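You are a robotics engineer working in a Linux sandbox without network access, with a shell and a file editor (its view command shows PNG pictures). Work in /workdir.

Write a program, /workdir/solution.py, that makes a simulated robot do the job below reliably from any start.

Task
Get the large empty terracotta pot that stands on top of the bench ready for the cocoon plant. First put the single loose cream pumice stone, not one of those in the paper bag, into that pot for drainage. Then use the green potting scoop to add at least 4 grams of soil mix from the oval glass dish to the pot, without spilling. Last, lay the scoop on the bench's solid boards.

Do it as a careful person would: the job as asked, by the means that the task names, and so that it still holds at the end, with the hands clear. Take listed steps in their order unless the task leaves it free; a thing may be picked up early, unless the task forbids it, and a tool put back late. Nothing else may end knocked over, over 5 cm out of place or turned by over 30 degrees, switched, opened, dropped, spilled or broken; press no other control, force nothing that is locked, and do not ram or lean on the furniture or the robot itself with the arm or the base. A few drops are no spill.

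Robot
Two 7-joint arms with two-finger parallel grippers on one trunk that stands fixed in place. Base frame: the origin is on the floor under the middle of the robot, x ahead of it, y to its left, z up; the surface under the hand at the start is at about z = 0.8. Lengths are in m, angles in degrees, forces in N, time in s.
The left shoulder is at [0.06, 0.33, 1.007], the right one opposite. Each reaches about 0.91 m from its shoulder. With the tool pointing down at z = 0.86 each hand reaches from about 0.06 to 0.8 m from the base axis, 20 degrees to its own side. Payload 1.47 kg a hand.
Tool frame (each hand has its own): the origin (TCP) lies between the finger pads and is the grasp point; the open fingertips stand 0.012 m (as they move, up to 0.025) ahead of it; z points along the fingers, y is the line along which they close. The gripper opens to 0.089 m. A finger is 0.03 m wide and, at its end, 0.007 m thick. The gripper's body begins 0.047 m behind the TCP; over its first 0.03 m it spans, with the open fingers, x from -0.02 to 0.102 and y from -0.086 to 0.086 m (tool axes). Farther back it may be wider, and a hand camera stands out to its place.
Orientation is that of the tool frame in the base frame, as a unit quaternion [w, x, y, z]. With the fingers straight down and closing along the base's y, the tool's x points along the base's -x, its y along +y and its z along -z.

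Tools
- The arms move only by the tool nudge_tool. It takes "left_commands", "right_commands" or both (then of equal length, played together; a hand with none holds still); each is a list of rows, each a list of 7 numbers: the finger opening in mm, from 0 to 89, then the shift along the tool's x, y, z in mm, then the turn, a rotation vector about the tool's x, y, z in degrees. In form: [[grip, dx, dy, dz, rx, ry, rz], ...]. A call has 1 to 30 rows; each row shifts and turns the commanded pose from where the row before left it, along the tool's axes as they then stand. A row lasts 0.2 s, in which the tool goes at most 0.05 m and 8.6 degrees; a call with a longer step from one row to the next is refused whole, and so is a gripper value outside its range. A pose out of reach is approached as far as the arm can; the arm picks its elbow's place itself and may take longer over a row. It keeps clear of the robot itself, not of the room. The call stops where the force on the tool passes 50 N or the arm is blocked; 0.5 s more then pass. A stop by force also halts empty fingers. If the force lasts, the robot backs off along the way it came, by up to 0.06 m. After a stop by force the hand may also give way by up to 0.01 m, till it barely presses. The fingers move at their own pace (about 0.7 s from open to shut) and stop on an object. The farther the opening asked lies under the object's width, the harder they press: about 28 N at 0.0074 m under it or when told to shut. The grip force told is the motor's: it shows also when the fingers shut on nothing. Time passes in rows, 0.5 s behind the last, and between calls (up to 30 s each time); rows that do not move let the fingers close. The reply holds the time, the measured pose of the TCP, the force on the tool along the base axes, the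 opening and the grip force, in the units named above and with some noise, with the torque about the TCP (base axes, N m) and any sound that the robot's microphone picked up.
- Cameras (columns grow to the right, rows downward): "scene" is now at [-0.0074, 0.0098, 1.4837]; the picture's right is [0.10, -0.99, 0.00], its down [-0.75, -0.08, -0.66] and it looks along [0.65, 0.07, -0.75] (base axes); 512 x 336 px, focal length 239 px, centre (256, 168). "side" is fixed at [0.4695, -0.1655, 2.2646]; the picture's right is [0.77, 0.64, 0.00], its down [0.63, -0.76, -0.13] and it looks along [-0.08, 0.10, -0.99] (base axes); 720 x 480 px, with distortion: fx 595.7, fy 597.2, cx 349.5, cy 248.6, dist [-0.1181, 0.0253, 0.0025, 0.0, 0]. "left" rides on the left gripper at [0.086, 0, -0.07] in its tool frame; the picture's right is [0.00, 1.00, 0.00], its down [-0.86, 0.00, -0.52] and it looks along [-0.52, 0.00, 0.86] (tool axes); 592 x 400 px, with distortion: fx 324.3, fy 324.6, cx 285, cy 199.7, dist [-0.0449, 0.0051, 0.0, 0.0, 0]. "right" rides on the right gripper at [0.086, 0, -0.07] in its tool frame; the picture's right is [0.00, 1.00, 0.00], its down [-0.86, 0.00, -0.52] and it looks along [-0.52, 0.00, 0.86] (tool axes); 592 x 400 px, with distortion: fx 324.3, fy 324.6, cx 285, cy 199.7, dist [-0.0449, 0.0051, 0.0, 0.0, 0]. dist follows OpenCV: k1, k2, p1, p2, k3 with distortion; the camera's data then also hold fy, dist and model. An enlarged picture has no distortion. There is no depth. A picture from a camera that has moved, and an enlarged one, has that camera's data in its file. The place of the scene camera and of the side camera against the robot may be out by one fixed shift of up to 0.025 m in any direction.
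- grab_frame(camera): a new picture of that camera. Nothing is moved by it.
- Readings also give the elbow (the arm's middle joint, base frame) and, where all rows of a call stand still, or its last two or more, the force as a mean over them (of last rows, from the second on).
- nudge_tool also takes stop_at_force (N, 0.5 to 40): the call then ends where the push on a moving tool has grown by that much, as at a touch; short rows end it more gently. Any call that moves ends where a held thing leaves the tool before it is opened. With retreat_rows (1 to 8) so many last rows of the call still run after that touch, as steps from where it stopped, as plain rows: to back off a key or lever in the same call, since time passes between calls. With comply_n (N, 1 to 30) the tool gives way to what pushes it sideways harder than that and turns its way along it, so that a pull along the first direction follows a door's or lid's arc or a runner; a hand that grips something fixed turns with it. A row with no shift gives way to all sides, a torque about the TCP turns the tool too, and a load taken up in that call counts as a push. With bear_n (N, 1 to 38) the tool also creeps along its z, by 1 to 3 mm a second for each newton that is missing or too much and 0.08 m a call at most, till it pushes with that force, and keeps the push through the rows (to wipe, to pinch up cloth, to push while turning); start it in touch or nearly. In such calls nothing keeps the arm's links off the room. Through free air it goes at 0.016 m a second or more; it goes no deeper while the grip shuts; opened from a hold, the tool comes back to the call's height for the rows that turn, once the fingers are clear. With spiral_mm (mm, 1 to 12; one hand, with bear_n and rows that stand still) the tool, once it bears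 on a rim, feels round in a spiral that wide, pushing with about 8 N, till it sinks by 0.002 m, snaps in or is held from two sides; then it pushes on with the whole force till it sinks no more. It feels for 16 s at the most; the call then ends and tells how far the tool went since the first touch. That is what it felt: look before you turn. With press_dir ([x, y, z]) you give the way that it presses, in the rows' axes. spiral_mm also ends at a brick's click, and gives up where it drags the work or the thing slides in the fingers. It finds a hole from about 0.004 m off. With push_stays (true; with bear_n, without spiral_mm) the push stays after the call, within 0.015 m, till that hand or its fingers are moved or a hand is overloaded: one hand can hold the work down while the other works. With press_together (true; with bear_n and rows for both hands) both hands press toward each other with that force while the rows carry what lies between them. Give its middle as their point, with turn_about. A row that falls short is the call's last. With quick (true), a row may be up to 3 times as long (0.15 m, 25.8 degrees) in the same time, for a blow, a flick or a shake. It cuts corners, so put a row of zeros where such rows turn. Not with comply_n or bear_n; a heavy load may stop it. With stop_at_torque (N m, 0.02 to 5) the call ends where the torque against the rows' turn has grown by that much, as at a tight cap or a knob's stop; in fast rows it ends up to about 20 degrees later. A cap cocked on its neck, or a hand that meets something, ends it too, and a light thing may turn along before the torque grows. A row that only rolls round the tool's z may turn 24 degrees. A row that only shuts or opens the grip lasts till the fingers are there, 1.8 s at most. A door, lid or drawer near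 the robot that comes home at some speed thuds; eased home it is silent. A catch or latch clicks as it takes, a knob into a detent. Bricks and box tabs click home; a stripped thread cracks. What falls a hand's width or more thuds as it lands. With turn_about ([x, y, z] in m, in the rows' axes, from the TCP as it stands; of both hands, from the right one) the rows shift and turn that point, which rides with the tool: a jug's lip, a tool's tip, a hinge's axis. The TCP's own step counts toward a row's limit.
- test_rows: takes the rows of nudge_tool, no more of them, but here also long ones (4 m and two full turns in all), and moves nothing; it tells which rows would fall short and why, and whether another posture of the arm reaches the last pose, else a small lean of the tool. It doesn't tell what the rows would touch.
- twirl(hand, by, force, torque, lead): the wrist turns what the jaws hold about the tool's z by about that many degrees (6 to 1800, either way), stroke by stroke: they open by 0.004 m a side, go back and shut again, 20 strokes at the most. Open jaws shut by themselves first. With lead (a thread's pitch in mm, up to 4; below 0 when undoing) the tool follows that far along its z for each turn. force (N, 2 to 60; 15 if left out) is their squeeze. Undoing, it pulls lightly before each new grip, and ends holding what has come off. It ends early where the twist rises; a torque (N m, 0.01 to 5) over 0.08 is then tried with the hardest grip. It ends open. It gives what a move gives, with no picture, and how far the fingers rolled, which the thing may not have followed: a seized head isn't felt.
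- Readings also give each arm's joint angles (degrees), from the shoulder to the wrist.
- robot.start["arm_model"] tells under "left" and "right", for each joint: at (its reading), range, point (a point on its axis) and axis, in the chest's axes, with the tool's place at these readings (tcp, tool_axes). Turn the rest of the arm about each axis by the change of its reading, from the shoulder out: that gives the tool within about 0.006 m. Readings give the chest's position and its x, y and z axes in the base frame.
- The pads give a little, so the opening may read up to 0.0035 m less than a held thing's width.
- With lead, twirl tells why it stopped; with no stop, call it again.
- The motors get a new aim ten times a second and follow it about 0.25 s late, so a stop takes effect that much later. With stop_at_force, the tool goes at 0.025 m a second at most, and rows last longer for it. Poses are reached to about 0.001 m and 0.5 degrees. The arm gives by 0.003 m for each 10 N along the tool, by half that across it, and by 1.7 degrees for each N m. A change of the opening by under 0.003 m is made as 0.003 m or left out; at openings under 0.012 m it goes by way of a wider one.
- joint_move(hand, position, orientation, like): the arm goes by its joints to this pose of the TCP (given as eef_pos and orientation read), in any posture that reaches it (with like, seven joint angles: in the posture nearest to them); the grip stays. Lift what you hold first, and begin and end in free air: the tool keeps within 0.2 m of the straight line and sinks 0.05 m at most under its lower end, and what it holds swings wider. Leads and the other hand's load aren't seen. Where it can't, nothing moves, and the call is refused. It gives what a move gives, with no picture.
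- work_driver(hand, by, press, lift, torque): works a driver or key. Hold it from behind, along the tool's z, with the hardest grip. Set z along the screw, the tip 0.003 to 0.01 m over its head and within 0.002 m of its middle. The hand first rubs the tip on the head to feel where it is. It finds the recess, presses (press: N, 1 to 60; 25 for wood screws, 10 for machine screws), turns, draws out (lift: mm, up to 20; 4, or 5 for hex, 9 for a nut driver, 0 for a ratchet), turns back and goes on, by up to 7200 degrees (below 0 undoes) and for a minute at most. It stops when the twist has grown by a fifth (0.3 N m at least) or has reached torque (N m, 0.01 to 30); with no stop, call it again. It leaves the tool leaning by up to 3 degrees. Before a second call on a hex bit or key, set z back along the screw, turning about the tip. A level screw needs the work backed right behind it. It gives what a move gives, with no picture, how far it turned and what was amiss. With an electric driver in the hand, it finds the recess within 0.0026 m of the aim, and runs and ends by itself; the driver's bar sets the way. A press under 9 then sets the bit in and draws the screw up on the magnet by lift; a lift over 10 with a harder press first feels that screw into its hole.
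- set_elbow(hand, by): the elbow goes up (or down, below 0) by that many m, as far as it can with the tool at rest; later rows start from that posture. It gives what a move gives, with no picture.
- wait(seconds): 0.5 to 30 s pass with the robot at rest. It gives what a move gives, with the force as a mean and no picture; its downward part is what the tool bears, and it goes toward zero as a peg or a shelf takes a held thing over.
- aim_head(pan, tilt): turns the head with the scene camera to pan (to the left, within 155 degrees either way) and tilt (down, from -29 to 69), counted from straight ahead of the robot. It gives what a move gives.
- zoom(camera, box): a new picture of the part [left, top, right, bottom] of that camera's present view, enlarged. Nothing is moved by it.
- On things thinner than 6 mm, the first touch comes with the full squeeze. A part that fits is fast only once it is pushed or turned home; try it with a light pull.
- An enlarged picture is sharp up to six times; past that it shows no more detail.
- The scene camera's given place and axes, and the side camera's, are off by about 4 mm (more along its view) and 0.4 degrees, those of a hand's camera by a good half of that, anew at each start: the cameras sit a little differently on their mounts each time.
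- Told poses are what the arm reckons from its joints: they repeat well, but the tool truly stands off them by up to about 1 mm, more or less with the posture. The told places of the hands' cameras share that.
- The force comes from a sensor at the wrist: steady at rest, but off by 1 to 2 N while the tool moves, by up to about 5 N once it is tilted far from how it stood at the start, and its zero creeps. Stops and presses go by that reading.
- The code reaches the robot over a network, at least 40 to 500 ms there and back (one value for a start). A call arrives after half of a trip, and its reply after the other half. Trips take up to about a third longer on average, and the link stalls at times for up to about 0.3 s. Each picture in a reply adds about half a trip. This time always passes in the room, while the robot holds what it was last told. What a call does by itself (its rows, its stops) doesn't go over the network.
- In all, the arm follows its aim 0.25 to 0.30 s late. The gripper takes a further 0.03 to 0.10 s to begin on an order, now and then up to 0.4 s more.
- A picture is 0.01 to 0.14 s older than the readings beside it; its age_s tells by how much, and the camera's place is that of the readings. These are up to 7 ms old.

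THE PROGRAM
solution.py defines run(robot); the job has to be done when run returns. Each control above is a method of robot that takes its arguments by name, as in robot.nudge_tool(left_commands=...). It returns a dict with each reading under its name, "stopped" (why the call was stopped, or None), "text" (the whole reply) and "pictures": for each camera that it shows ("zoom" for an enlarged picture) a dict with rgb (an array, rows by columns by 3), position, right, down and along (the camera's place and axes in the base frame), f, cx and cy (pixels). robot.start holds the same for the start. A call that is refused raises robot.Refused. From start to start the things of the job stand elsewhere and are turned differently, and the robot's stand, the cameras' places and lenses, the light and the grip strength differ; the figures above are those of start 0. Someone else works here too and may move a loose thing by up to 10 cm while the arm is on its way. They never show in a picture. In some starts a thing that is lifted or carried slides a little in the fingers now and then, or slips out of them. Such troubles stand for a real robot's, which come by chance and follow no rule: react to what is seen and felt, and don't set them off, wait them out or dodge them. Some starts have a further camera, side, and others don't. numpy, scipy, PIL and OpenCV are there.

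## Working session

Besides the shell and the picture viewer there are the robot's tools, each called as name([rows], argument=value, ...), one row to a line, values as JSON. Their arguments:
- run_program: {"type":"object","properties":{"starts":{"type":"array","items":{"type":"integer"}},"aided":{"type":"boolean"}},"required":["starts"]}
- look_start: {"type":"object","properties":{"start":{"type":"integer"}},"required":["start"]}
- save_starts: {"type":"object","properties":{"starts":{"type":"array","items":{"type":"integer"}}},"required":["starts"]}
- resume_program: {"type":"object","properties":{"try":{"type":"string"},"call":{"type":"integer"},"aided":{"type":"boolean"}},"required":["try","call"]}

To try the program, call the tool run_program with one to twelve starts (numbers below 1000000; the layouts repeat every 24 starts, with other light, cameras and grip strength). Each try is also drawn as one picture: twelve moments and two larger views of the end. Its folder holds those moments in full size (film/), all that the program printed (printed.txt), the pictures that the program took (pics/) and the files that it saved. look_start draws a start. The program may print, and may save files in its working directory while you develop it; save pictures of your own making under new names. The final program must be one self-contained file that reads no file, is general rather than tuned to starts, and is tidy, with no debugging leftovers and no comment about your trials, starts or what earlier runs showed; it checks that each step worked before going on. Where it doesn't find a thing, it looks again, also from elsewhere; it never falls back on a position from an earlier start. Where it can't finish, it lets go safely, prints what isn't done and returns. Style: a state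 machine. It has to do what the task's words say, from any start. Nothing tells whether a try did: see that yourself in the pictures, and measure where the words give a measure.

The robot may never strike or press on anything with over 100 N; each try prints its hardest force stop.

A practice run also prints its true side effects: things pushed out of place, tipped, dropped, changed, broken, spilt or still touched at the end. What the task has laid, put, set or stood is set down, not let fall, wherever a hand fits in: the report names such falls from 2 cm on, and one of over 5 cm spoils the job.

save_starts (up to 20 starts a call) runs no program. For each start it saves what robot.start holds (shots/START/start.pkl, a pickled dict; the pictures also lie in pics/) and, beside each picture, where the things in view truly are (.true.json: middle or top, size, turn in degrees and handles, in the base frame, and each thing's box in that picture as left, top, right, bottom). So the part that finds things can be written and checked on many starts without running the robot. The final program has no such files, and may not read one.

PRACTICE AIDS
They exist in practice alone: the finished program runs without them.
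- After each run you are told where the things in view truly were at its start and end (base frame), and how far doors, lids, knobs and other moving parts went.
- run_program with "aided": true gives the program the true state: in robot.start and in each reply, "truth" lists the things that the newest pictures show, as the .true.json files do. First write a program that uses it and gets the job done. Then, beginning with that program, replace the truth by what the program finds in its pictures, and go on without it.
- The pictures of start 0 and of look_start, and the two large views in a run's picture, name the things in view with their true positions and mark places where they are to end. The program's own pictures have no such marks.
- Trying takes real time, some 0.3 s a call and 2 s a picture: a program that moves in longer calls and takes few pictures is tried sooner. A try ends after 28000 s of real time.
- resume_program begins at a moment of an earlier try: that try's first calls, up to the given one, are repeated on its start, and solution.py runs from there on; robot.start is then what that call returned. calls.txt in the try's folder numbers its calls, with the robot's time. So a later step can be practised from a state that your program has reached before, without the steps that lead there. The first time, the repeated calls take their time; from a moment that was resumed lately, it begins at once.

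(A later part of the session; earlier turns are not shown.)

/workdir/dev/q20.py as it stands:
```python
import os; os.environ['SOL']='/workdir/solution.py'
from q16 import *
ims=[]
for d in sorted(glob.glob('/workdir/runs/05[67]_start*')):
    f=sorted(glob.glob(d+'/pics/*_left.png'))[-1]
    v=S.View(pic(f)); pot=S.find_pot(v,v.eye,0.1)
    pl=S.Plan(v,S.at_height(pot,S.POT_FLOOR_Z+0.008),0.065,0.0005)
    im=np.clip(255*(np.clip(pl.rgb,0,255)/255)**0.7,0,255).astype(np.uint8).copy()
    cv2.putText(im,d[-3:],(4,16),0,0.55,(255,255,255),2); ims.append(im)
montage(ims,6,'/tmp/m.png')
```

run_program(starts=[576,578,580,582,584,586,589,591,595,597,599,689])

```text
start 576: the program ran to its end; ended at 157 s after 90 calls; force stops 0; side effects: none; picture: runs/058_start576/film.png
truly, at the start (base frame, m): pumice stone middle [0.36, 0.382, 0.811], turned -6.0 degrees; large terracotta pot middle [0.388, -0.229, 0.849], turned -116.0 degrees; green potting scoop middle [0.402, -0.37, 0.804], turned 9.0 degrees; oval glass dish middle [0.39, 0.1, 0.826], turned -90.0 degrees; potting bench top [0.46, 0.05, 0.8], turned -90.0 degrees
truly, at the end (base frame, m): pumice stone middle [0.379, -0.256, 0.819], turned -108.0 degrees; large terracotta pot middle [0.388, -0.229, 0.849], turned -116.0 degrees; green potting scoop middle [0.398, -0.417, 0.804], turned 60.0 degrees; oval glass dish middle [0.39, 0.1, 0.826], turned -90.0 degrees; potting bench top [0.46, 0.05, 0.8], turned -90.0 degrees; lid middle [0.6, 0.605, 0.894], turned -90.0 degrees; pebble cup middle [0.575, -0.495, 0.838], turned -90.0 degrees; fertiliser jar middle [0.6, 0.605, 0.849], turned -90.0 degrees; cream glazed pot middle [0.575, -0.335, 0.858], turned -90.0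 degrees; fertiliser saucer middle [0.625, 0.44, 0.809], turned -90.0 degrees; kitchen scale tare button middle [0.509, 0.74, 0.819], slid to -0.0 (shut 0.0, open 0.002); moisture meter middle [0.675, -0.668, 0.813], turned -90.0 degrees; tweezer spoon middle [0.581, 0.285, 0.805], turned 70.0 degrees; pot saucer middle [0.575, -0.71, 0.81], turned -90.0 degrees; sprung prong of the tweezer spoon middle [0.565, 0.261, 0.805], turned to -0.0 degrees (shut 0.0, open 15.0)
truly, parts that move: sprung prong of the tweezer spoon turns from 0 (shut) to 15 (open) degrees: -0 at the start, -0 to -0 on the way, -0 at the end; kitchen scale tare button slides from 0 (shut) to 2 (open) mm: -0 at the start, -0 to -0 on the way, -0 at the end; label drawer slides from 0 (shut) to 320 (open) mm: 0 at the start, 0 to 0 on the way, 0 at the end; tool drawer slides from 0 (shut) to 320 (open) mm: 0 at the start, 0 to 0 on the way, 0 at the end; cloth drawer slides from 0 (shut) to 320 (open) mm: 0 at the start, 0 to 0 on the way, 0 at the end
Done: the stone and the soil mix are in the pot, and the scoop lies on the bench.

start 578: the program ran to its end; ended at 168 s after 101 calls; force stops 0; side effects: none; picture: runs/058_start578/film.png
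truly, at the start (base frame, m): pumice stone middle [0.346, 0.275, 0.811], turned -63.0 degrees; large terracotta pot middle [0.45, -0.2, 0.849], turned -90.0 degrees; green potting scoop middle [0.341, -0.435, 0.804], turned -72.0 degrees; oval glass dish middle [0.44, 0.05, 0.826], turned -90.0 degrees; potting bench top [0.51, 0.0, 0.8], turned -90.0 degrees; cream glazed pot middle [0.625, -0.385, 0.858], turned -90.0 degrees; shrivelled leaf middle [0.593, -0.232, 0.803], turned -55.0 degrees; pebble cup middle [0.625, -0.545, 0.838], turned -90.0 degrees; cocoon plant leaf middle [0.578, -0.078, 0.805], turned 40.0 degrees; cocoon plant leaf middle [0.622, -0.153, 0.805], turned -140.0 degrees; cocoon plant leaf middle [0.633, -0.009, 0.805], turned -70.0 degrees
truly, at the end (base frame, m): pumice stone middle [0.429, -0.21, 0.815], turned -90.0 degrees; large terracotta pot middle [0.45, -0.2, 0.849], turned -90.0 degrees; green potting scoop middle [0.374, -0.475, 0.804], turned 61.0 degrees; oval glass dish middle [0.44, 0.05, 0.826], turned -90.0 degrees; potting bench top [0.51, 0.0, 0.8], turned -90.0 degrees; lid middle [0.65, 0.555, 0.894], turned -90.0 degrees; pebble cup middle [0.625, -0.545, 0.838], turned -90.0 degrees; cream glazed pot middle [0.625, -0.385, 0.858], turned -90.0 degrees; fertiliser jar middle [0.65, 0.555, 0.849], turned -90.0 degrees; kitchen scale tare button middle [0.559, 0.69, 0.819], slid to -0.0 (shut 0.0, open 0.002); fertiliser saucer middle [0.675, 0.39, 0.809], turned -90.0 degrees
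truly, parts that move: kitchen scale tare button slides from 0 (shut) to 2 (open) mm: -0 at the start, -0 to -0 on the way, -0 at the end; tool drawer slides from 0 (shut) to 320 (open) mm: 0 at the start, 0 to 0 on the way, 0 at the end; sprung prong of the tweezer spoon turns from 0 (shut) to 15 (open) degrees: -0 at the start, -0 to -0 on the way, -0 at the end; label drawer slides from 0 (shut) to 320 (open) mm: 0 at the start, 0 to 0 on the way, 0 at the end; cloth drawer slides from 0 (shut) to 320 (open) mm: 0 at the start, 0 to 0 on the way, 0 at the end
Done: the stone and the soil mix are in the pot, and the scoop lies on the bench.

start 580: the program ran to its end; ended at 173 s after 100 calls; force stops 0; side effects: none; picture: runs/058_start580/film.png
truly, at the start (base frame, m): pumice stone middle [0.514, 0.363, 0.811], turned 177.0 degrees; large terracotta pot middle [0.418, -0.123, 0.849], turned -176.0 degrees; green potting scoop middle [0.348, -0.296, 0.804], turned 154.0 degrees; oval glass dish middle [0.398, 0.137, 0.826], turned -90.0 degrees; potting bench top [0.51, 0.05, 0.8], turned -90.0 degrees; shrivelled leaf middle [0.593, -0.182, 0.803], turned -55.0 degrees; cocoon plant leaf middle [0.578, -0.028, 0.805], turned 40.0 degrees; cocoon plant leaf middle [0.622, -0.103, 0.805], turned -140.0 degrees; cream glazed pot middle [0.625, -0.335, 0.858], turned -90.0 degrees; sprung prong of the tweezer spoon middle [0.615, 0.261, 0.805], turned to -0.0 degrees (shut 0.0, open 15.0); cocoon plant leaf middle [0.633, 0.041, 0.805], turned -70.0 degrees
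truly, at the end (base frame, m): pumice stone middle [0.447, -0.107, 0.816], turned 7.0 degrees; large terracotta pot middle [0.418, -0.123, 0.849], turned -176.0 degrees; green potting scoop middle [0.395, -0.369, 0.804], turned 61.0 degrees; oval glass dish middle [0.398, 0.137, 0.826], turned -90.0 degrees; potting bench top [0.51, 0.05, 0.8], turned -90.0 degrees; lid middle [0.65, 0.605, 0.894], turned -90.0 degrees; pebble cup middle [0.625, -0.495, 0.838], turned -90.0 degrees; fertiliser jar middle [0.65, 0.605, 0.849], turned -90.0 degrees; cream glazed pot middle [0.625, -0.335, 0.858], turned -90.0 degrees; fertiliser saucer middle [0.675, 0.44, 0.809], turned -90.0 degrees; kitchen scale tare button middle [0.559, 0.74, 0.819], slid to -0.0 (shut 0.0, open 0.002)
truly, parts that move: sprung prong of the tweezer spoon turns from 0 (shut) to 15 (open) degrees: -0 at the start, -0 to -0 on the way, -0 at the end; kitchen scale tare button slides from 0 (shut) to 2 (open) mm: -0 at the start, -0 to -0 on the way, -0 at the end; tool drawer slides from 0 (shut) to 320 (open) mm: 0 at the start, 0 to 0 on the way, 0 at the end; label drawer slides from 0 (shut) to 320 (open) mm: 0 at the start, 0 to 0 on the way, 0 at the end; cloth drawer slides from 0 (shut) to 320 (open) mm: 0 at the start, 0 to 0 on the way, 0 at the end
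Done: the stone and the soil mix are in the pot, and the scoop lies on the bench.

start 582: the program ran to its end; ended at 148 s after 90 calls; force stops 0; side effects: none; picture: runs/058_start582/film.png
truly, at the start (base frame, m): pumice stone middle [0.468, 0.358, 0.811], turned 89.0 degrees; large terracotta pot middle [0.471, -0.194, 0.849], turned -80.0 degrees; green potting scoop middle [0.395, -0.336, 0.804], turned -19.0 degrees; oval glass dish middle [0.369, 0.105, 0.826], turned -80.0 degrees; potting bench top [0.51, 0.05, 0.8], turned -90.0 degrees; cream glazed pot middle [0.625, -0.335, 0.858], turned -90.0 degrees; shrivelled leaf middle [0.593, -0.182, 0.803], turned -55.0 degrees; cocoon plant leaf middle [0.578, -0.027, 0.805], turned 40.0 degrees; cocoon plant leaf middle [0.622, -0.103, 0.805], turned -140.0 degrees; cocoon plant leaf middle [0.633, 0.041, 0.805], turned -70.0 degrees; sprung prong of the tweezer spoon middle [0.615, 0.261, 0.805], turned to -0.0 degrees (shut 0.0, open 15.0); tool drawer middle [0.466, 0.05, 0.705], slid to 0.0 (shut 0.0, open 0.32); pebble cup middle [0.625, -0.495, 0.838], turned -90.0 degrees; tweezer spoon middle [0.631, 0.285, 0.805], turned 70.0 degrees
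truly, at the end (base frame, m): pumice stone middle [0.478, -0.192, 0.818], turned 118.0 degrees; large terracotta pot middle [0.471, -0.194, 0.849], turned -80.0 degrees; green potting scoop middle [0.396, -0.439, 0.804], turned 60.0 degrees; oval glass dish middle [0.369, 0.105, 0.826], turned -80.0 degrees; potting bench top [0.51, 0.05, 0.8], turned -90.0 degrees; lid middle [0.65, 0.605, 0.894], turned -90.0 degrees; pebble cup middle [0.625, -0.495, 0.838], turned -90.0 degrees; fertiliser jar middle [0.65, 0.605, 0.849], turned -90.0 degrees; cream glazed pot middle [0.625, -0.335, 0.858], turned -90.0 degrees; fertiliser saucer middle [0.675, 0.44, 0.809], turned -90.0 degrees; kitchen scale tare button middle [0.559, 0.74, 0.819], slid to -0.0 (shut 0.0, open 0.002)
truly, parts that move: sprung prong of the tweezer spoon turns from 0 (shut) to 15 (open) degrees: -0 at the start, -0 to -0 on the way, -0 at the end; tool drawer slides from 0 (shut) to 320 (open) mm: 0 at the start, 0 to 0 on the way, 0 at the end; kitchen scale tare button slides from 0 (shut) to 2 (open) mm: -0 at the start, -0 to -0 on the way, -0 at the end; label drawer slides from 0 (shut) to 320 (open) mm: 0 at the start, 0 to 0 on the way, 0 at the end; cloth drawer slides from 0 (shut) to 320 (open) mm: 0 at the start, 0 to 0 on the way, 0 at the end
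Done: the stone and the soil mix are in the pot, and the scoop lies on the bench.

start 584: the program ran to its end; ended at 210 s after 132 calls; force stops 0; side effects: none; picture: runs/058_start584/film.png
truly, at the start (base frame, m): pumice stone middle [0.534, 0.436, 0.811], turned 17.0 degrees; large terracotta pot middle [0.4, -0.15, 0.849], turned -90.0 degrees; green potting scoop middle [0.4, -0.41, 0.804], turned -135.0 degrees; oval glass dish middle [0.368, 0.12, 0.826], turned 86.0 degrees; potting bench top [0.46, 0.05, 0.8], turned -90.0 degrees; cocoon plant leaf middle [0.528, -0.028, 0.805], turned 40.0 degrees; cocoon plant leaf middle [0.583, 0.041, 0.805], turned -70.0 degrees; sprung prong of the tweezer spoon middle [0.565, 0.261, 0.805], turned to -0.0 degrees (shut 0.0, open 15.0); tweezer spoon middle [0.581, 0.285, 0.805], turned 70.0 degrees; cream glazed pot middle [0.575, -0.335, 0.858], turned -90.0 degrees; tool drawer middle [0.416, 0.05, 0.705], slid to 0.0 (shut 0.0, open 0.32)
truly, at the end (base frame, m): pumice stone middle [0.392, -0.154, 0.816], turned 163.0 degrees; large terracotta pot middle [0.4, -0.15, 0.849], turned -90.0 degrees; green potting scoop middle [0.416, -0.429, 0.804], turned 60.0 degrees; oval glass dish middle [0.368, 0.12, 0.826], turned 86.0 degrees; potting bench top [0.46, 0.05, 0.8], turned -90.0 degrees; lid middle [0.6, 0.605, 0.894], turned -90.0 degrees; pebble cup middle [0.575, -0.495, 0.838], turned -90.0 degrees; fertiliser jar middle [0.6, 0.605, 0.849], turned -90.0 degrees; cream glazed pot middle [0.575, -0.335, 0.858], turned -90.0 degrees; fertiliser saucer middle [0.625, 0.44, 0.809], turned -90.0 degrees; kitchen scale tare button middle [0.509, 0.74, 0.819], slid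 to -0.0 (shut 0.0, open 0.002); moisture meter middle [0.675, -0.668, 0.813], turned -90.0 degrees; pot saucer middle [0.575, -0.71, 0.81], turned -90.0 degrees; tweezer spoon middle [0.581, 0.285, 0.805], turned 70.0 degrees; sprung prong of the tweezer spoon middle [0.565, 0.261, 0.805], turned to -0.0 degrees (shut 0.0, open 15.0)
truly, parts that move: sprung prong of the tweezer spoon turns from 0 (shut) to 15 (open) degrees: -0 at the start, -0 to -0 on the way, -0 at the end; tool drawer slides from 0 (shut) to 320 (open) mm: 0 at the start, 0 to 0 on the way, 0 at the end; kitchen scale tare button slides from 0 (shut) to 2 (open) mm: -0 at the start, -0 to -0 on the way, -0 at the end; label drawer slides from 0 (shut) to 320 (open) mm: 0 at the start, 0 to 0 on the way, 0 at the end; cloth drawer slides from 0 (shut) to 320 (open) mm: 0 at the start, 0 to 0 on the way, 0 at the end
place_stone: the left hand lost what it held
size_stone: the stone is not where it seemed to be
Done: the stone and the soil mix are in the pot, and the scoop lies on the bench.

start 586: the program ran to its end; ended at 151 s after 91 calls; force stops 0; side effects: none; picture: runs/058_start586/film.png
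truly, at the start (base frame, m): pumice stone middle [0.52, 0.449, 0.811], turned -158.0 degrees; large terracotta pot middle [0.423, -0.209, 0.849], turned 23.0 degrees; green potting scoop middle [0.332, -0.459, 0.804], turned -97.0 degrees; oval glass dish middle [0.39, 0.05, 0.826], turned -90.0 degrees; potting bench top [0.46, 0.0, 0.8], turned -90.0 degrees; cream glazed pot middle [0.575, -0.385, 0.858], turned -90.0 degrees; shrivelled leaf middle [0.543, -0.232, 0.803], turned -55.0 degrees; cocoon plant leaf middle [0.583, -0.009, 0.805], turned -70.0 degrees; cocoon plant leaf middle [0.528, -0.078, 0.805], turned 40.0 degrees; sprung prong of the tweezer spoon middle [0.565, 0.211, 0.805], turned to -0.0 degrees (shut 0.0, open 15.0); cocoon plant leaf middle [0.572, -0.153, 0.805], turned -140.0 degrees; tweezer spoon middle [0.581, 0.235, 0.805], turned 70.0 degrees; tool drawer middle [0.416, 0.0, 0.705], slid to 0.0 (shut 0.0, open 0.32); pebble cup middle [0.575, -0.545, 0.838], turned -90.0 degrees
truly, at the end (base frame, m): pumice stone middle [0.421, -0.187, 0.819], turned -15.0 degrees; large terracotta pot middle [0.423, -0.209, 0.849], turned 23.0 degrees; green potting scoop middle [0.334, -0.469, 0.804], turned 60.0 degrees; oval glass dish middle [0.39, 0.05, 0.826], turned -90.0 degrees; potting bench top [0.46, 0.0, 0.8], turned -90.0 degrees; lid middle [0.6, 0.555, 0.894], turned -90.0 degrees; pebble cup middle [0.575, -0.545, 0.838], turned -90.0 degrees; cream glazed pot middle [0.575, -0.385, 0.858], turned -90.0 degrees; fertiliser jar middle [0.6, 0.555, 0.849], turned -90.0 degrees; kitchen scale tare button middle [0.509, 0.69, 0.819], slid to -0.0 (shut 0.0, open 0.002); fertiliser saucer middle [0.625, 0.39, 0.809], turned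 -90.0 degrees; moisture meter middle [0.675, -0.718, 0.813], turned -90.0 degrees
truly, parts that move: sprung prong of the tweezer spoon turns from 0 (shut) to 15 (open) degrees: -0 at the start, -0 to -0 on the way, -0 at the end; tool drawer slides from 0 (shut) to 320 (open) mm: 0 at the start, 0 to 0 on the way, 0 at the end; kitchen scale tare button slides from 0 (shut) to 2 (open) mm: -0 at the start, -0 to -0 on the way, -0 at the end; label drawer slides from 0 (shut) to 320 (open) mm: 0 at the start, 0 to 0 on the way, 0 at the end; cloth drawer slides from 0 (shut) to 320 (open) mm: 0 at the start, 0 to 0 on the way, 0 at the end
Done: the stone and the soil mix are in the pot, and the scoop lies on the bench.

start 589: the program ran to its end; ended at 159 s after 90 calls; force stops 0; side effects: none; picture: runs/058_start589/film.png
truly, at the start (base frame, m): pumice stone middle [0.453, 0.336, 0.811], turned 171.0 degrees; large terracotta pot middle [0.339, -0.154, 0.849], turned -16.0 degrees; green potting scoop middle [0.353, -0.384, 0.804], turned 108.0 degrees; oval glass dish middle [0.39, 0.1, 0.826], turned -90.0 degrees; potting bench top [0.46, 0.05, 0.8], turned -90.0 degrees; shrivelled leaf middle [0.543, -0.182, 0.803], turned -55.0 degrees; cream glazed pot middle [0.575, -0.335, 0.858], turned -90.0 degrees; cocoon plant leaf middle [0.528, -0.028, 0.805], turned 40.0 degrees; cocoon plant leaf middle [0.572, -0.103, 0.805], turned -140.0 degrees
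truly, at the end (base frame, m): pumice stone middle [0.342, -0.153, 0.817], turned 102.0 degrees; large terracotta pot middle [0.339, -0.154, 0.849], turned -16.0 degrees; green potting scoop middle [0.337, -0.414, 0.804], turned 60.0 degrees; oval glass dish middle [0.39, 0.1, 0.826], turned -90.0 degrees; potting bench top [0.46, 0.05, 0.8], turned -90.0 degrees; lid middle [0.6, 0.605, 0.894], turned -90.0 degrees; pebble cup middle [0.575, -0.495, 0.838], turned -90.0 degrees; fertiliser jar middle [0.6, 0.605, 0.849], turned -90.0 degrees; cream glazed pot middle [0.575, -0.335, 0.858], turned -90.0 degrees; fertiliser saucer middle [0.625, 0.44, 0.809], turned -90.0 degrees; kitchen scale tare button middle [0.509, 0.74, 0.819], slid to -0.0 (shut 0.0, open 0.002); moisture meter middle [0.675, -0.668, 0.813], turned -90.0 degrees; tweezer spoon middle [0.581, 0.285, 0.805], turned 70.0 degrees; pot saucer middle [0.575, -0.71, 0.81], turned -90.0 degrees; sprung prong of the tweezer spoon middle [0.565, 0.261, 0.805], turned to -0.0 degrees (shut 0.0, open 15.0)
truly, parts that move: kitchen scale tare button slides from 0 (shut) to 2 (open) mm: -0 at the start, -0 to -0 on the way, -0 at the end; sprung prong of the tweezer spoon turns from 0 (shut) to 15 (open) degrees: -0 at the start, -0 to -0 on the way, -0 at the end; label drawer slides from 0 (shut) to 320 (open) mm: 0 at the start, 0 to 0 on the way, 0 at the end; tool drawer slides from 0 (shut) to 320 (open) mm: 0 at the start, 0 to 0 on the way, 0 at the end; cloth drawer slides from 0 (shut) to 320 (open) mm: 0 at the start, 0 to 0 on the way, 0 at the end
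Done: the stone and the soil mix are in the pot, and the scoop lies on the bench.

start 591: the program ran to its end; ended at 166 s after 100 calls; force stops 0; side effects: none; picture: runs/058_start591/film.png
truly, at the start (base frame, m): pumice stone middle [0.344, 0.489, 0.811], turned 114.0 degrees; large terracotta pot middle [0.367, -0.191, 0.849], turned -164.0 degrees; green potting scoop middle [0.377, -0.441, 0.804], turned 141.0 degrees; oval glass dish middle [0.39, 0.1, 0.826], turned -90.0 degrees; potting bench top [0.46, 0.05, 0.8], turned -90.0 degrees; cocoon plant leaf middle [0.528, -0.028, 0.805], turned 40.0 degrees; cocoon plant leaf middle [0.583, 0.041, 0.805], turned -70.0 degrees; cocoon plant leaf middle [0.572, -0.103, 0.805], turned -140.0 degrees; tool drawer middle [0.416, 0.05, 0.705], slid to 0.0 (shut 0.0, open 0.32); shrivelled leaf middle [0.543, -0.182, 0.803], turned -55.0 degrees; sprung prong of the tweezer spoon middle [0.565, 0.261, 0.805], turned to -0.0 degrees (shut 0.0, open 15.0); cream glazed pot middle [0.575, -0.335, 0.858], turned -90.0 degrees; tweezer spoon middle [0.581, 0.285, 0.805], turned 70.0 degrees
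truly, at the end (base frame, m): pumice stone middle [0.36, -0.182, 0.818], turned 37.0 degrees; large terracotta pot middle [0.367, -0.191, 0.849], turned -164.0 degrees; green potting scoop middle [0.364, -0.445, 0.804], turned 61.0 degrees; oval glass dish middle [0.39, 0.1, 0.826], turned -90.0 degrees; potting bench top [0.46, 0.05, 0.8], turned -90.0 degrees; lid middle [0.6, 0.605, 0.894], turned -90.0 degrees; pebble cup middle [0.575, -0.495, 0.838], turned -90.0 degrees; fertiliser jar middle [0.6, 0.605, 0.849], turned -90.0 degrees; cream glazed pot middle [0.575, -0.335, 0.858], turned -90.0 degrees; fertiliser saucer middle [0.625, 0.44, 0.809], turned -90.0 degrees; kitchen scale tare button middle [0.509, 0.74, 0.819], slid to -0.0 (shut 0.0, open 0.002); moisture meter middle [0.675, -0.668, 0.813], turned -90.0 degrees; pot saucer middle [0.575, -0.71, 0.81], turned -90.0 degrees; tweezer spoon middle [0.581, 0.285, 0.805], turned 70.0 degrees; sprung prong of the tweezer spoon middle [0.565, 0.261, 0.805], turned to -0.0 degrees (shut 0.0, open 15.0)
truly, parts that move: tool drawer slides from 0 (shut) to 320 (open) mm: 0 at the start, 0 to 0 on the way, 0 at the end; sprung prong of the tweezer spoon turns from 0 (shut) to 15 (open) degrees: -0 at the start, -0 to -0 on the way, -0 at the end; kitchen scale tare button slides from 0 (shut) to 2 (open) mm: -0 at the start, -0 to -0 on the way, -0 at the end; label drawer slides from 0 (shut) to 320 (open) mm: 0 at the start, 0 to 0 on the way, 0 at the end; cloth drawer slides from 0 (shut) to 320 (open) mm: 0 at the start, 0 to 0 on the way, 0 at the end
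Done: the stone and the soil mix are in the pot, and the scoop lies on the bench.

start 595: the program ran to its end; ended at 172 s after 90 calls; force stops 0; side effects: none; picture: runs/058_start595/film.png
truly, at the start (base frame, m): pumice stone middle [0.259, 0.318, 0.811], turned 108.0 degrees; large terracotta pot middle [0.431, -0.169, 0.849], turned -178.0 degrees; green potting scoop middle [0.414, -0.433, 0.804], turned 106.0 degrees; oval glass dish middle [0.346, 0.112, 0.826], turned 101.0 degrees; potting bench top [0.46, 0.05, 0.8], turned -90.0 degrees; cream glazed pot middle [0.575, -0.335, 0.858], turned -90.0 degrees
truly, at the end (base frame, m): pumice stone middle [0.396, -0.17, 0.816], turned 147.0 degrees; large terracotta pot middle [0.431, -0.169, 0.849], turned -178.0 degrees; green potting scoop middle [0.37, -0.464, 0.804], turned 60.0 degrees; oval glass dish middle [0.346, 0.112, 0.826], turned 101.0 degrees; potting bench top [0.46, 0.05, 0.8], turned -90.0 degrees; lid middle [0.6, 0.605, 0.894], turned -90.0 degrees; pebble cup middle [0.575, -0.495, 0.838], turned -90.0 degrees; fertiliser jar middle [0.6, 0.605, 0.849], turned -90.0 degrees; cream glazed pot middle [0.575, -0.335, 0.858], turned -90.0 degrees; fertiliser saucer middle [0.625, 0.44, 0.809], turned -90.0 degrees; kitchen scale tare button middle [0.509, 0.74, 0.819], slid to -0.0 (shut 0.0, open 0.002); moisture meter middle [0.675, -0.668, 0.813], turned -90.0 degrees; tweezer spoon middle [0.581, 0.285, 0.805], turned 70.0 degrees; pot saucer middle [0.575, -0.71, 0.81], turned -90.0 degrees; sprung prong of the tweezer spoon middle [0.565, 0.261, 0.805], turned to -0.0 degrees (shut 0.0, open 15.0)
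truly, parts that move: kitchen scale tare button slides from 0 (shut) to 2 (open) mm: -0 at the start, -0 to -0 on the way, -0 at the end; sprung prong of the tweezer spoon turns from 0 (shut) to 15 (open) degrees: -0 at the start, -0 to -0 on the way, -0 at the end; tool drawer slides from 0 (shut) to 320 (open) mm: 0 at the start, 0 to 0 on the way, 0 at the end; label drawer slides from 0 (shut) to 320 (open) mm: 0 at the start, 0 to 0 on the way, 0 at the end; cloth drawer slides from 0 (shut) to 320 (open) mm: 0 at the start, 0 to 0 on the way, 0 at the end
Done: the stone and the soil mix are in the pot, and the scoop lies on the bench.

start 597: the program ran to its end; ended at 158 s after 90 calls; force stops 0; side effects: none; picture: runs/058_start597/film.png
truly, at the start (base frame, m): pumice stone middle [0.301, 0.503, 0.811], turned 88.0 degrees; large terracotta pot middle [0.409, -0.197, 0.849], turned 39.0 degrees; green potting scoop middle [0.286, -0.397, 0.804], turned 57.0 degrees; oval glass dish middle [0.353, 0.151, 0.826], turned -93.0 degrees; potting bench top [0.46, 0.05, 0.8], turned -90.0 degrees; cocoon plant leaf middle [0.528, -0.028, 0.805], turned 40.0 degrees; cocoon plant leaf middle [0.583, 0.041, 0.805], turned -70.0 degrees; sprung prong of the tweezer spoon middle [0.565, 0.261, 0.805], turned to -0.0 degrees (shut 0.0, open 15.0); shrivelled leaf middle [0.543, -0.182, 0.803], turned -55.0 degrees; cream glazed pot middle [0.575, -0.335, 0.858], turned -90.0 degrees; tweezer spoon middle [0.581, 0.285, 0.805], turned 70.0 degrees
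truly, at the end (base frame, m): pumice stone middle [0.4, -0.2, 0.818], turned 23.0 degrees; large terracotta pot middle [0.409, -0.197, 0.849], turned 39.0 degrees; green potting scoop middle [0.33, -0.399, 0.804], turned 60.0 degrees; oval glass dish middle [0.353, 0.151, 0.826], turned -93.0 degrees; potting bench top [0.46, 0.05, 0.8], turned -90.0 degrees; lid middle [0.6, 0.605, 0.894], turned -90.0 degrees; pebble cup middle [0.575, -0.495, 0.838], turned -90.0 degrees; fertiliser jar middle [0.6, 0.605, 0.849], turned -90.0 degrees; cream glazed pot middle [0.575, -0.335, 0.858], turned -90.0 degrees; fertiliser saucer middle [0.625, 0.44, 0.809], turned -90.0 degrees; kitchen scale tare button middle [0.509, 0.74, 0.819], slid to -0.0 (shut 0.0, open 0.002); tweezer spoon middle [0.581, 0.285, 0.805], turned 70.0 degrees; moisture meter middle [0.675, -0.668, 0.813], turned -90.0 degrees; pot saucer middle [0.575, -0.71, 0.81], turned -90.0 degrees; sprung prong of the tweezer spoon middle [0.565, 0.261, 0.805], turned to -0.0 degrees (shut 0.0, open 15.0)
truly, parts that move: sprung prong of the tweezer spoon turns from 0 (shut) to 15 (open) degrees: -0 at the start, -0 to -0 on the way, -0 at the end; kitchen scale tare button slides from 0 (shut) to 2 (open) mm: -0 at the start, -0 to -0 on the way, -0 at the end; label drawer slides from 0 (shut) to 320 (open) mm: 0 at the start, 0 to 0 on the way, 0 at the end; tool drawer slides from 0 (shut) to 320 (open) mm: 0 at the start, 0 to 0 on the way, 0 at the end; cloth drawer slides from 0 (shut) to 320 (open) mm: 0 at the start, 0 to 0 on the way, 0 at the end
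Done: the stone and the soil mix are in the pot, and the scoop lies on the bench.

start 599: the program ran to its end; ended at 158 s after 90 calls; force stops 0; side effects: none; picture: runs/058_start599/film.png
truly, at the start (base frame, m): pumice stone middle [0.463, 0.383, 0.811], turned 78.0 degrees; large terracotta pot middle [0.361, -0.157, 0.849], turned 166.0 degrees; green potting scoop middle [0.346, -0.367, 0.804], turned 33.0 degrees; oval glass dish middle [0.44, 0.1, 0.826], turned -90.0 degrees; potting bench top [0.51, 0.05, 0.8], turned -90.0 degrees; shrivelled leaf middle [0.593, -0.182, 0.803], turned -55.0 degrees; cocoon plant leaf middle [0.578, -0.028, 0.805], turned 40.0 degrees; cream glazed pot middle [0.625, -0.335, 0.858], turned -90.0 degrees; cocoon plant leaf middle [0.633, 0.041, 0.805], turned -70.0 degrees; cocoon plant leaf middle [0.622, -0.103, 0.805], turned -140.0 degrees
truly, at the end (base frame, m): pumice stone middle [0.389, -0.149, 0.815], turned 101.0 degrees; large terracotta pot middle [0.361, -0.157, 0.849], turned 166.0 degrees; green potting scoop middle [0.407, -0.41, 0.804], turned 60.0 degrees; oval glass dish middle [0.44, 0.1, 0.826], turned -90.0 degrees; potting bench top [0.51, 0.05, 0.8], turned -90.0 degrees; lid middle [0.65, 0.605, 0.894], turned -90.0 degrees; pebble cup middle [0.625, -0.495, 0.838], turned -90.0 degrees; fertiliser jar middle [0.65, 0.605, 0.849], turned -90.0 degrees; cream glazed pot middle [0.625, -0.335, 0.858], turned -90.0 degrees; fertiliser saucer middle [0.675, 0.44, 0.809], turned -90.0 degrees; kitchen scale tare button middle [0.559, 0.74, 0.819], slid to -0.0 (shut 0.0, open 0.002)
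truly, parts that move: kitchen scale tare button slides from 0 (shut) to 2 (open) mm: -0 at the start, -0 to -0 on the way, -0 at the end; sprung prong of the tweezer spoon turns from 0 (shut) to 15 (open) degrees: -0 at the start, -0 to -0 on the way, -0 at the end; label drawer slides from 0 (shut) to 320 (open) mm: 0 at the start, 0 to 0 on the way, 0 at the end; tool drawer slides from 0 (shut) to 320 (open) mm: 0 at the start, 0 to 0 on the way, 0 at the end; cloth drawer slides from 0 (shut) to 320 (open) mm: 0 at the start, 0 to 0 on the way, 0 at the end
Done: the stone and the soil mix are in the pot, and the scoop lies on the bench.

start 689: the program ran to its end; ended at 295 s after 179 calls; force stops 0; side effects: none; picture: runs/058_start689/film.png
truly, at the start (base frame, m): pumice stone middle [0.237, 0.481, 0.811], turned 87.0 degrees; large terracotta pot middle [0.34, -0.113, 0.849], turned 61.0 degrees; green potting scoop middle [0.456, -0.363, 0.804], turned -78.0 degrees; oval glass dish middle [0.39, 0.15, 0.826], turned -90.0 degrees; potting bench top [0.46, 0.1, 0.8], turned -90.0 degrees; cocoon plant leaf middle [0.528, 0.022, 0.805], turned 40.0 degrees; cocoon plant leaf middle [0.583, 0.091, 0.805], turned -70.0 degrees; cream glazed pot middle [0.575, -0.285, 0.858], turned -90.0 degrees; sprung prong of the tweezer spoon middle [0.565, 0.311, 0.805], turned to -0.0 degrees (shut 0.0, open 15.0); shrivelled leaf middle [0.543, -0.132, 0.803], turned -55.0 degrees
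truly, at the end (base frame, m): pumice stone middle [0.31, -0.126, 0.815], turned -59.0 degrees; large terracotta pot middle [0.34, -0.113, 0.849], turned 61.0 degrees; green potting scoop middle [0.44, -0.365, 0.804], turned 91.0 degrees; oval glass dish middle [0.39, 0.15, 0.826], turned -90.0 degrees; potting bench top [0.46, 0.1, 0.8], turned -90.0 degrees; lid middle [0.6, 0.655, 0.894], turned -90.0 degrees; pebble cup middle [0.575, -0.445, 0.838], turned -90.0 degrees; fertiliser jar middle [0.6, 0.655, 0.849], turned -90.0 degrees; fertiliser saucer middle [0.625, 0.49, 0.809], turned -90.0 degrees; cream glazed pot middle [0.575, -0.285, 0.858], turned -90.0 degrees; tweezer spoon middle [0.581, 0.335, 0.805], turned 70.0 degrees; pot saucer middle [0.575, -0.66, 0.81], turned -90.0 degrees; sprung prong of the tweezer spoon middle [0.565, 0.311, 0.805], turned to -0.0 degrees (shut 0.0, open 15.0); moisture meter middle [0.675, -0.618, 0.813], turned -90.0 degrees
truly, parts that move: sprung prong of the tweezer spoon turns from 0 (shut) to 15 (open) degrees: -0 at the start, -0 to -0 on the way, -0 at the end; label drawer slides from 0 (shut) to 320 (open) mm: 0 at the start, 0 to 0 on the way, 0 at the end; kitchen scale tare button slides from 0 (shut) to 2 (open) mm: -0 at the start, -0 to -0 on the way, -0 at the end; tool drawer slides from 0 (shut) to 320 (open) mm: 0 at the start, 0 to 0 on the way, 0 at the end; cloth drawer slides from 0 (shut) to 320 (open) mm: 0 at the start, 0 to 0 on the way, 0 at the end; meter needle turns from -48 (shut) to 48 (open) degrees: -46 at the start, -46 to -46 on the way, -46 at the end
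pour: the right hand lost what it held
Done: the stone and the soil mix are in the pot, and the scoop lies on the bench.
```

```bash
cd /workdir/dev; sed -i 's/05\[67\]_start/058_start/' q20.py; python q20.py; cd ../runs; ls 058_start689/pics/*.png | xargs -n1 basename | tr '\n' ' '; echo; ls 058_start584/pics/*.png | xargs -n1 basename | tr '\n' ' '; echo; sed -n 95,135p 058_start689/calls.txt | cut -c1-140
```

```text
000_left.png 000_right.png 000_scene.png 000_side.png 005_scene.png 007_right.png 010_scene.png 011_zoom.png 015_left.png 021_left.png 023_left.png 033_left.png 045_left.png 046_left.png 050_scene.png 053_right.png 056_right.png 071_right.png 078_right.png 084_right.png 087_right.png 095_right.png 098_right.png 100_scene.png 105_right.png 109_right.png 113_right.png 114_right.png 119_scene.png 122_right.png 124_right.png 137_right.png 144_right.png 149_right.png 152_right.png 159_right.png 162_right.png 164_scene.png 168_right.png 172_right.png 173_right.png 175_scene.png 179_right.png 183_right.png 186_right.png 187_right.png 191_right.png 195_right.png 202_right.png 208_left.png 209_left.png 
000_left.png 000_right.png 000_scene.png 000_side.png 005_scene.png 007_right.png 009_scene.png 010_zoom.png 014_left.png 020_left.png 022_left.png 035_scene.png 040_left.png 041_left.png 044_scene.png 045_zoom.png 049_left.png 052_scene.png 053_zoom.png 054_zoom.png 058_left.png 063_left.png 069_left.png 071_left.png 080_left.png 092_left.png 093_left.png 097_scene.png 102_right.png 104_right.png 112_right.png 116_right.png 118_scene.png 123_right.png 127_right.png 130_right.png 131_right.png 135_right.png 140_right.png 146_right.png 153_left.png 154_left.png 
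95 151.1 s joint_move
96 151.2 s grab_frame
97 153.5 s nudge_tool
98 155.3 s joint_move
99 155.4 s grab_frame
100 156.8 s joint_move
101 156.9 s grab_frame
102 158.4 s nudge_tool
103 161.0 s joint_move
104 161.8 s nudge_tool
105 167.1 s nudge_tool
106 167.9 s nudge_tool
107 169.1 s nudge_tool
108 170.3 s nudge_tool
109 172.2 s nudge_tool
110 176.0 s nudge_tool
111 177.4 s nudge_tool
112 177.5 s grab_frame
113 179.1 s nudge_tool
114 181.6 s nudge_tool
115 182.6 s nudge_tool
116 184.0 s nudge_tool
117 185.7 s nudge_tool
118 185.8 s grab_frame
119 187.1 s nudge_tool
120 188.1 s nudge_tool
121 189.7 s joint_move
122 190.5 s nudge_tool
123 190.7 s grab_frame
124 192.7 s nudge_tool
125 192.8 s grab_frame
126 194.2 s nudge_tool
127 196.9 s nudge_tool
128 197.7 s nudge_tool
129 199.0 s nudge_tool
130 200.2 s nudge_tool
131 202.0 s nudge_tool
132 202.2 s grab_frame
133 206.6 s nudge_tool
134 206.7 s grab_frame
135 208.6 s nudge_tool
```

View /tmp/m.png

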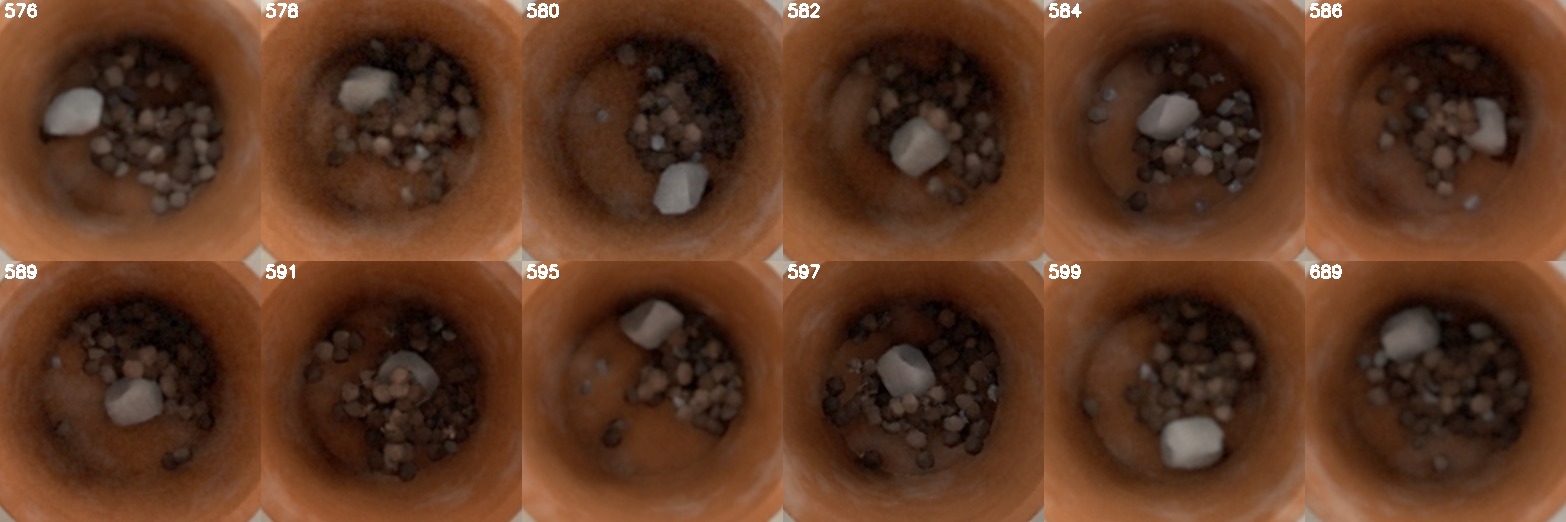

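View /workdir/runs/058_start689/film.png

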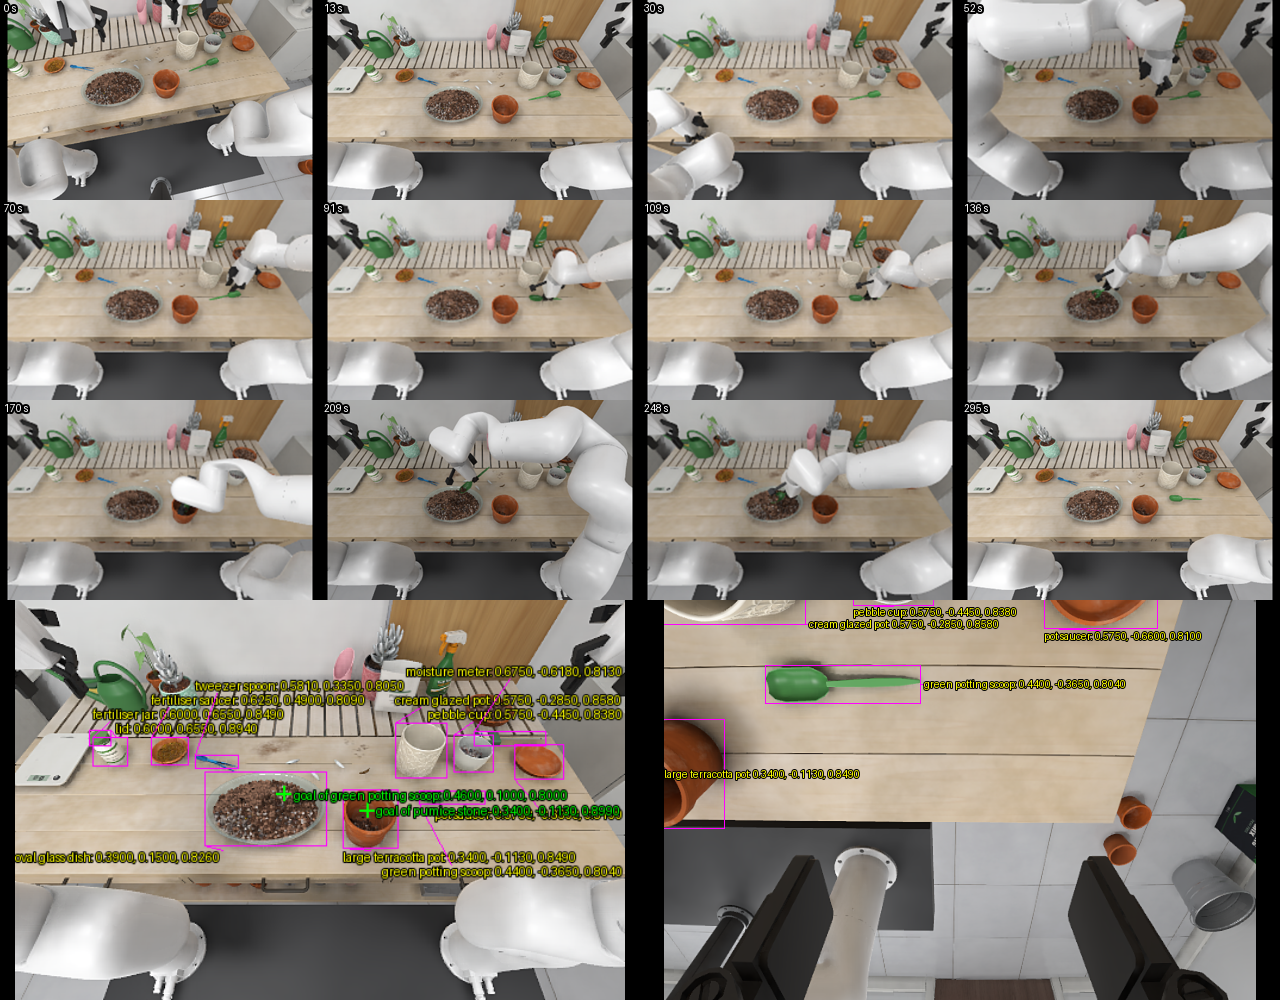

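View /workdir/runs/058_start584/film.png

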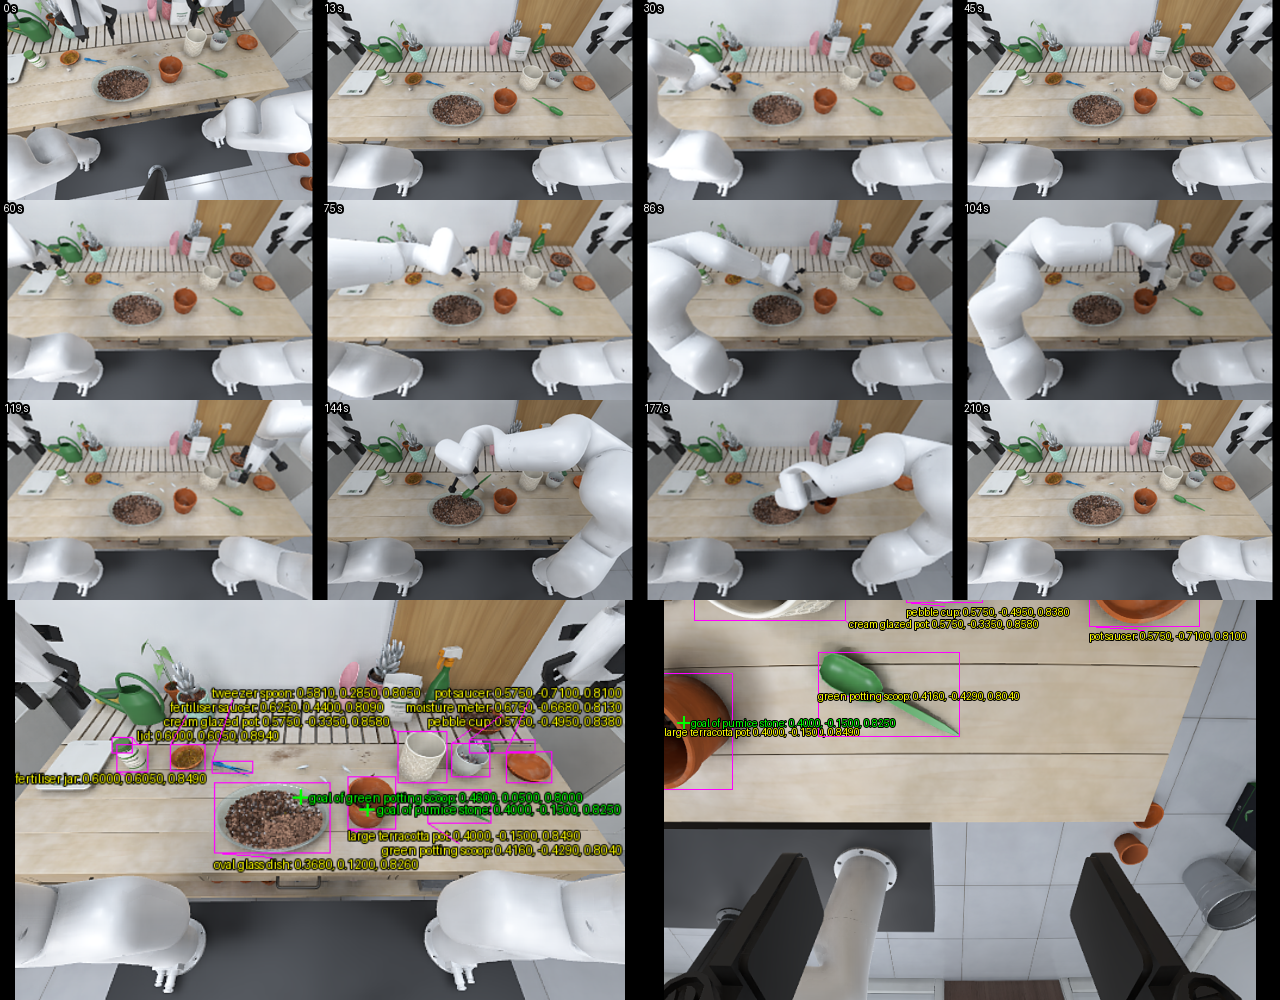

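```bash
cd /workdir/dev; R=../runs/058_start689/pics; Q=../runs/058_start584/pics; python - <<'E'
import cv2,numpy as np
R='/workdir/runs/058_start689/pics/';Q='/workdir/runs/058_start584/pics/'
fs=[R+'119_scene.png',R+'122_right.png',R+'045_left.png',R+'209_left.png',Q+'054_zoom.png',Q+'063_left.png']
ims=[]
for f in fs:
    im=cv2.resize(cv2.imread(f),(700,470)); cv2.putText(im,f[-30:],(4,16),0,0.55,(255,0,255),2); ims.append(im)
cv2.imwrite('/tmp/a.png',np.vstack([np.hstack(ims[i:i+2]) for i in (0,2,4)]))
E
```

```text
(no output)
```

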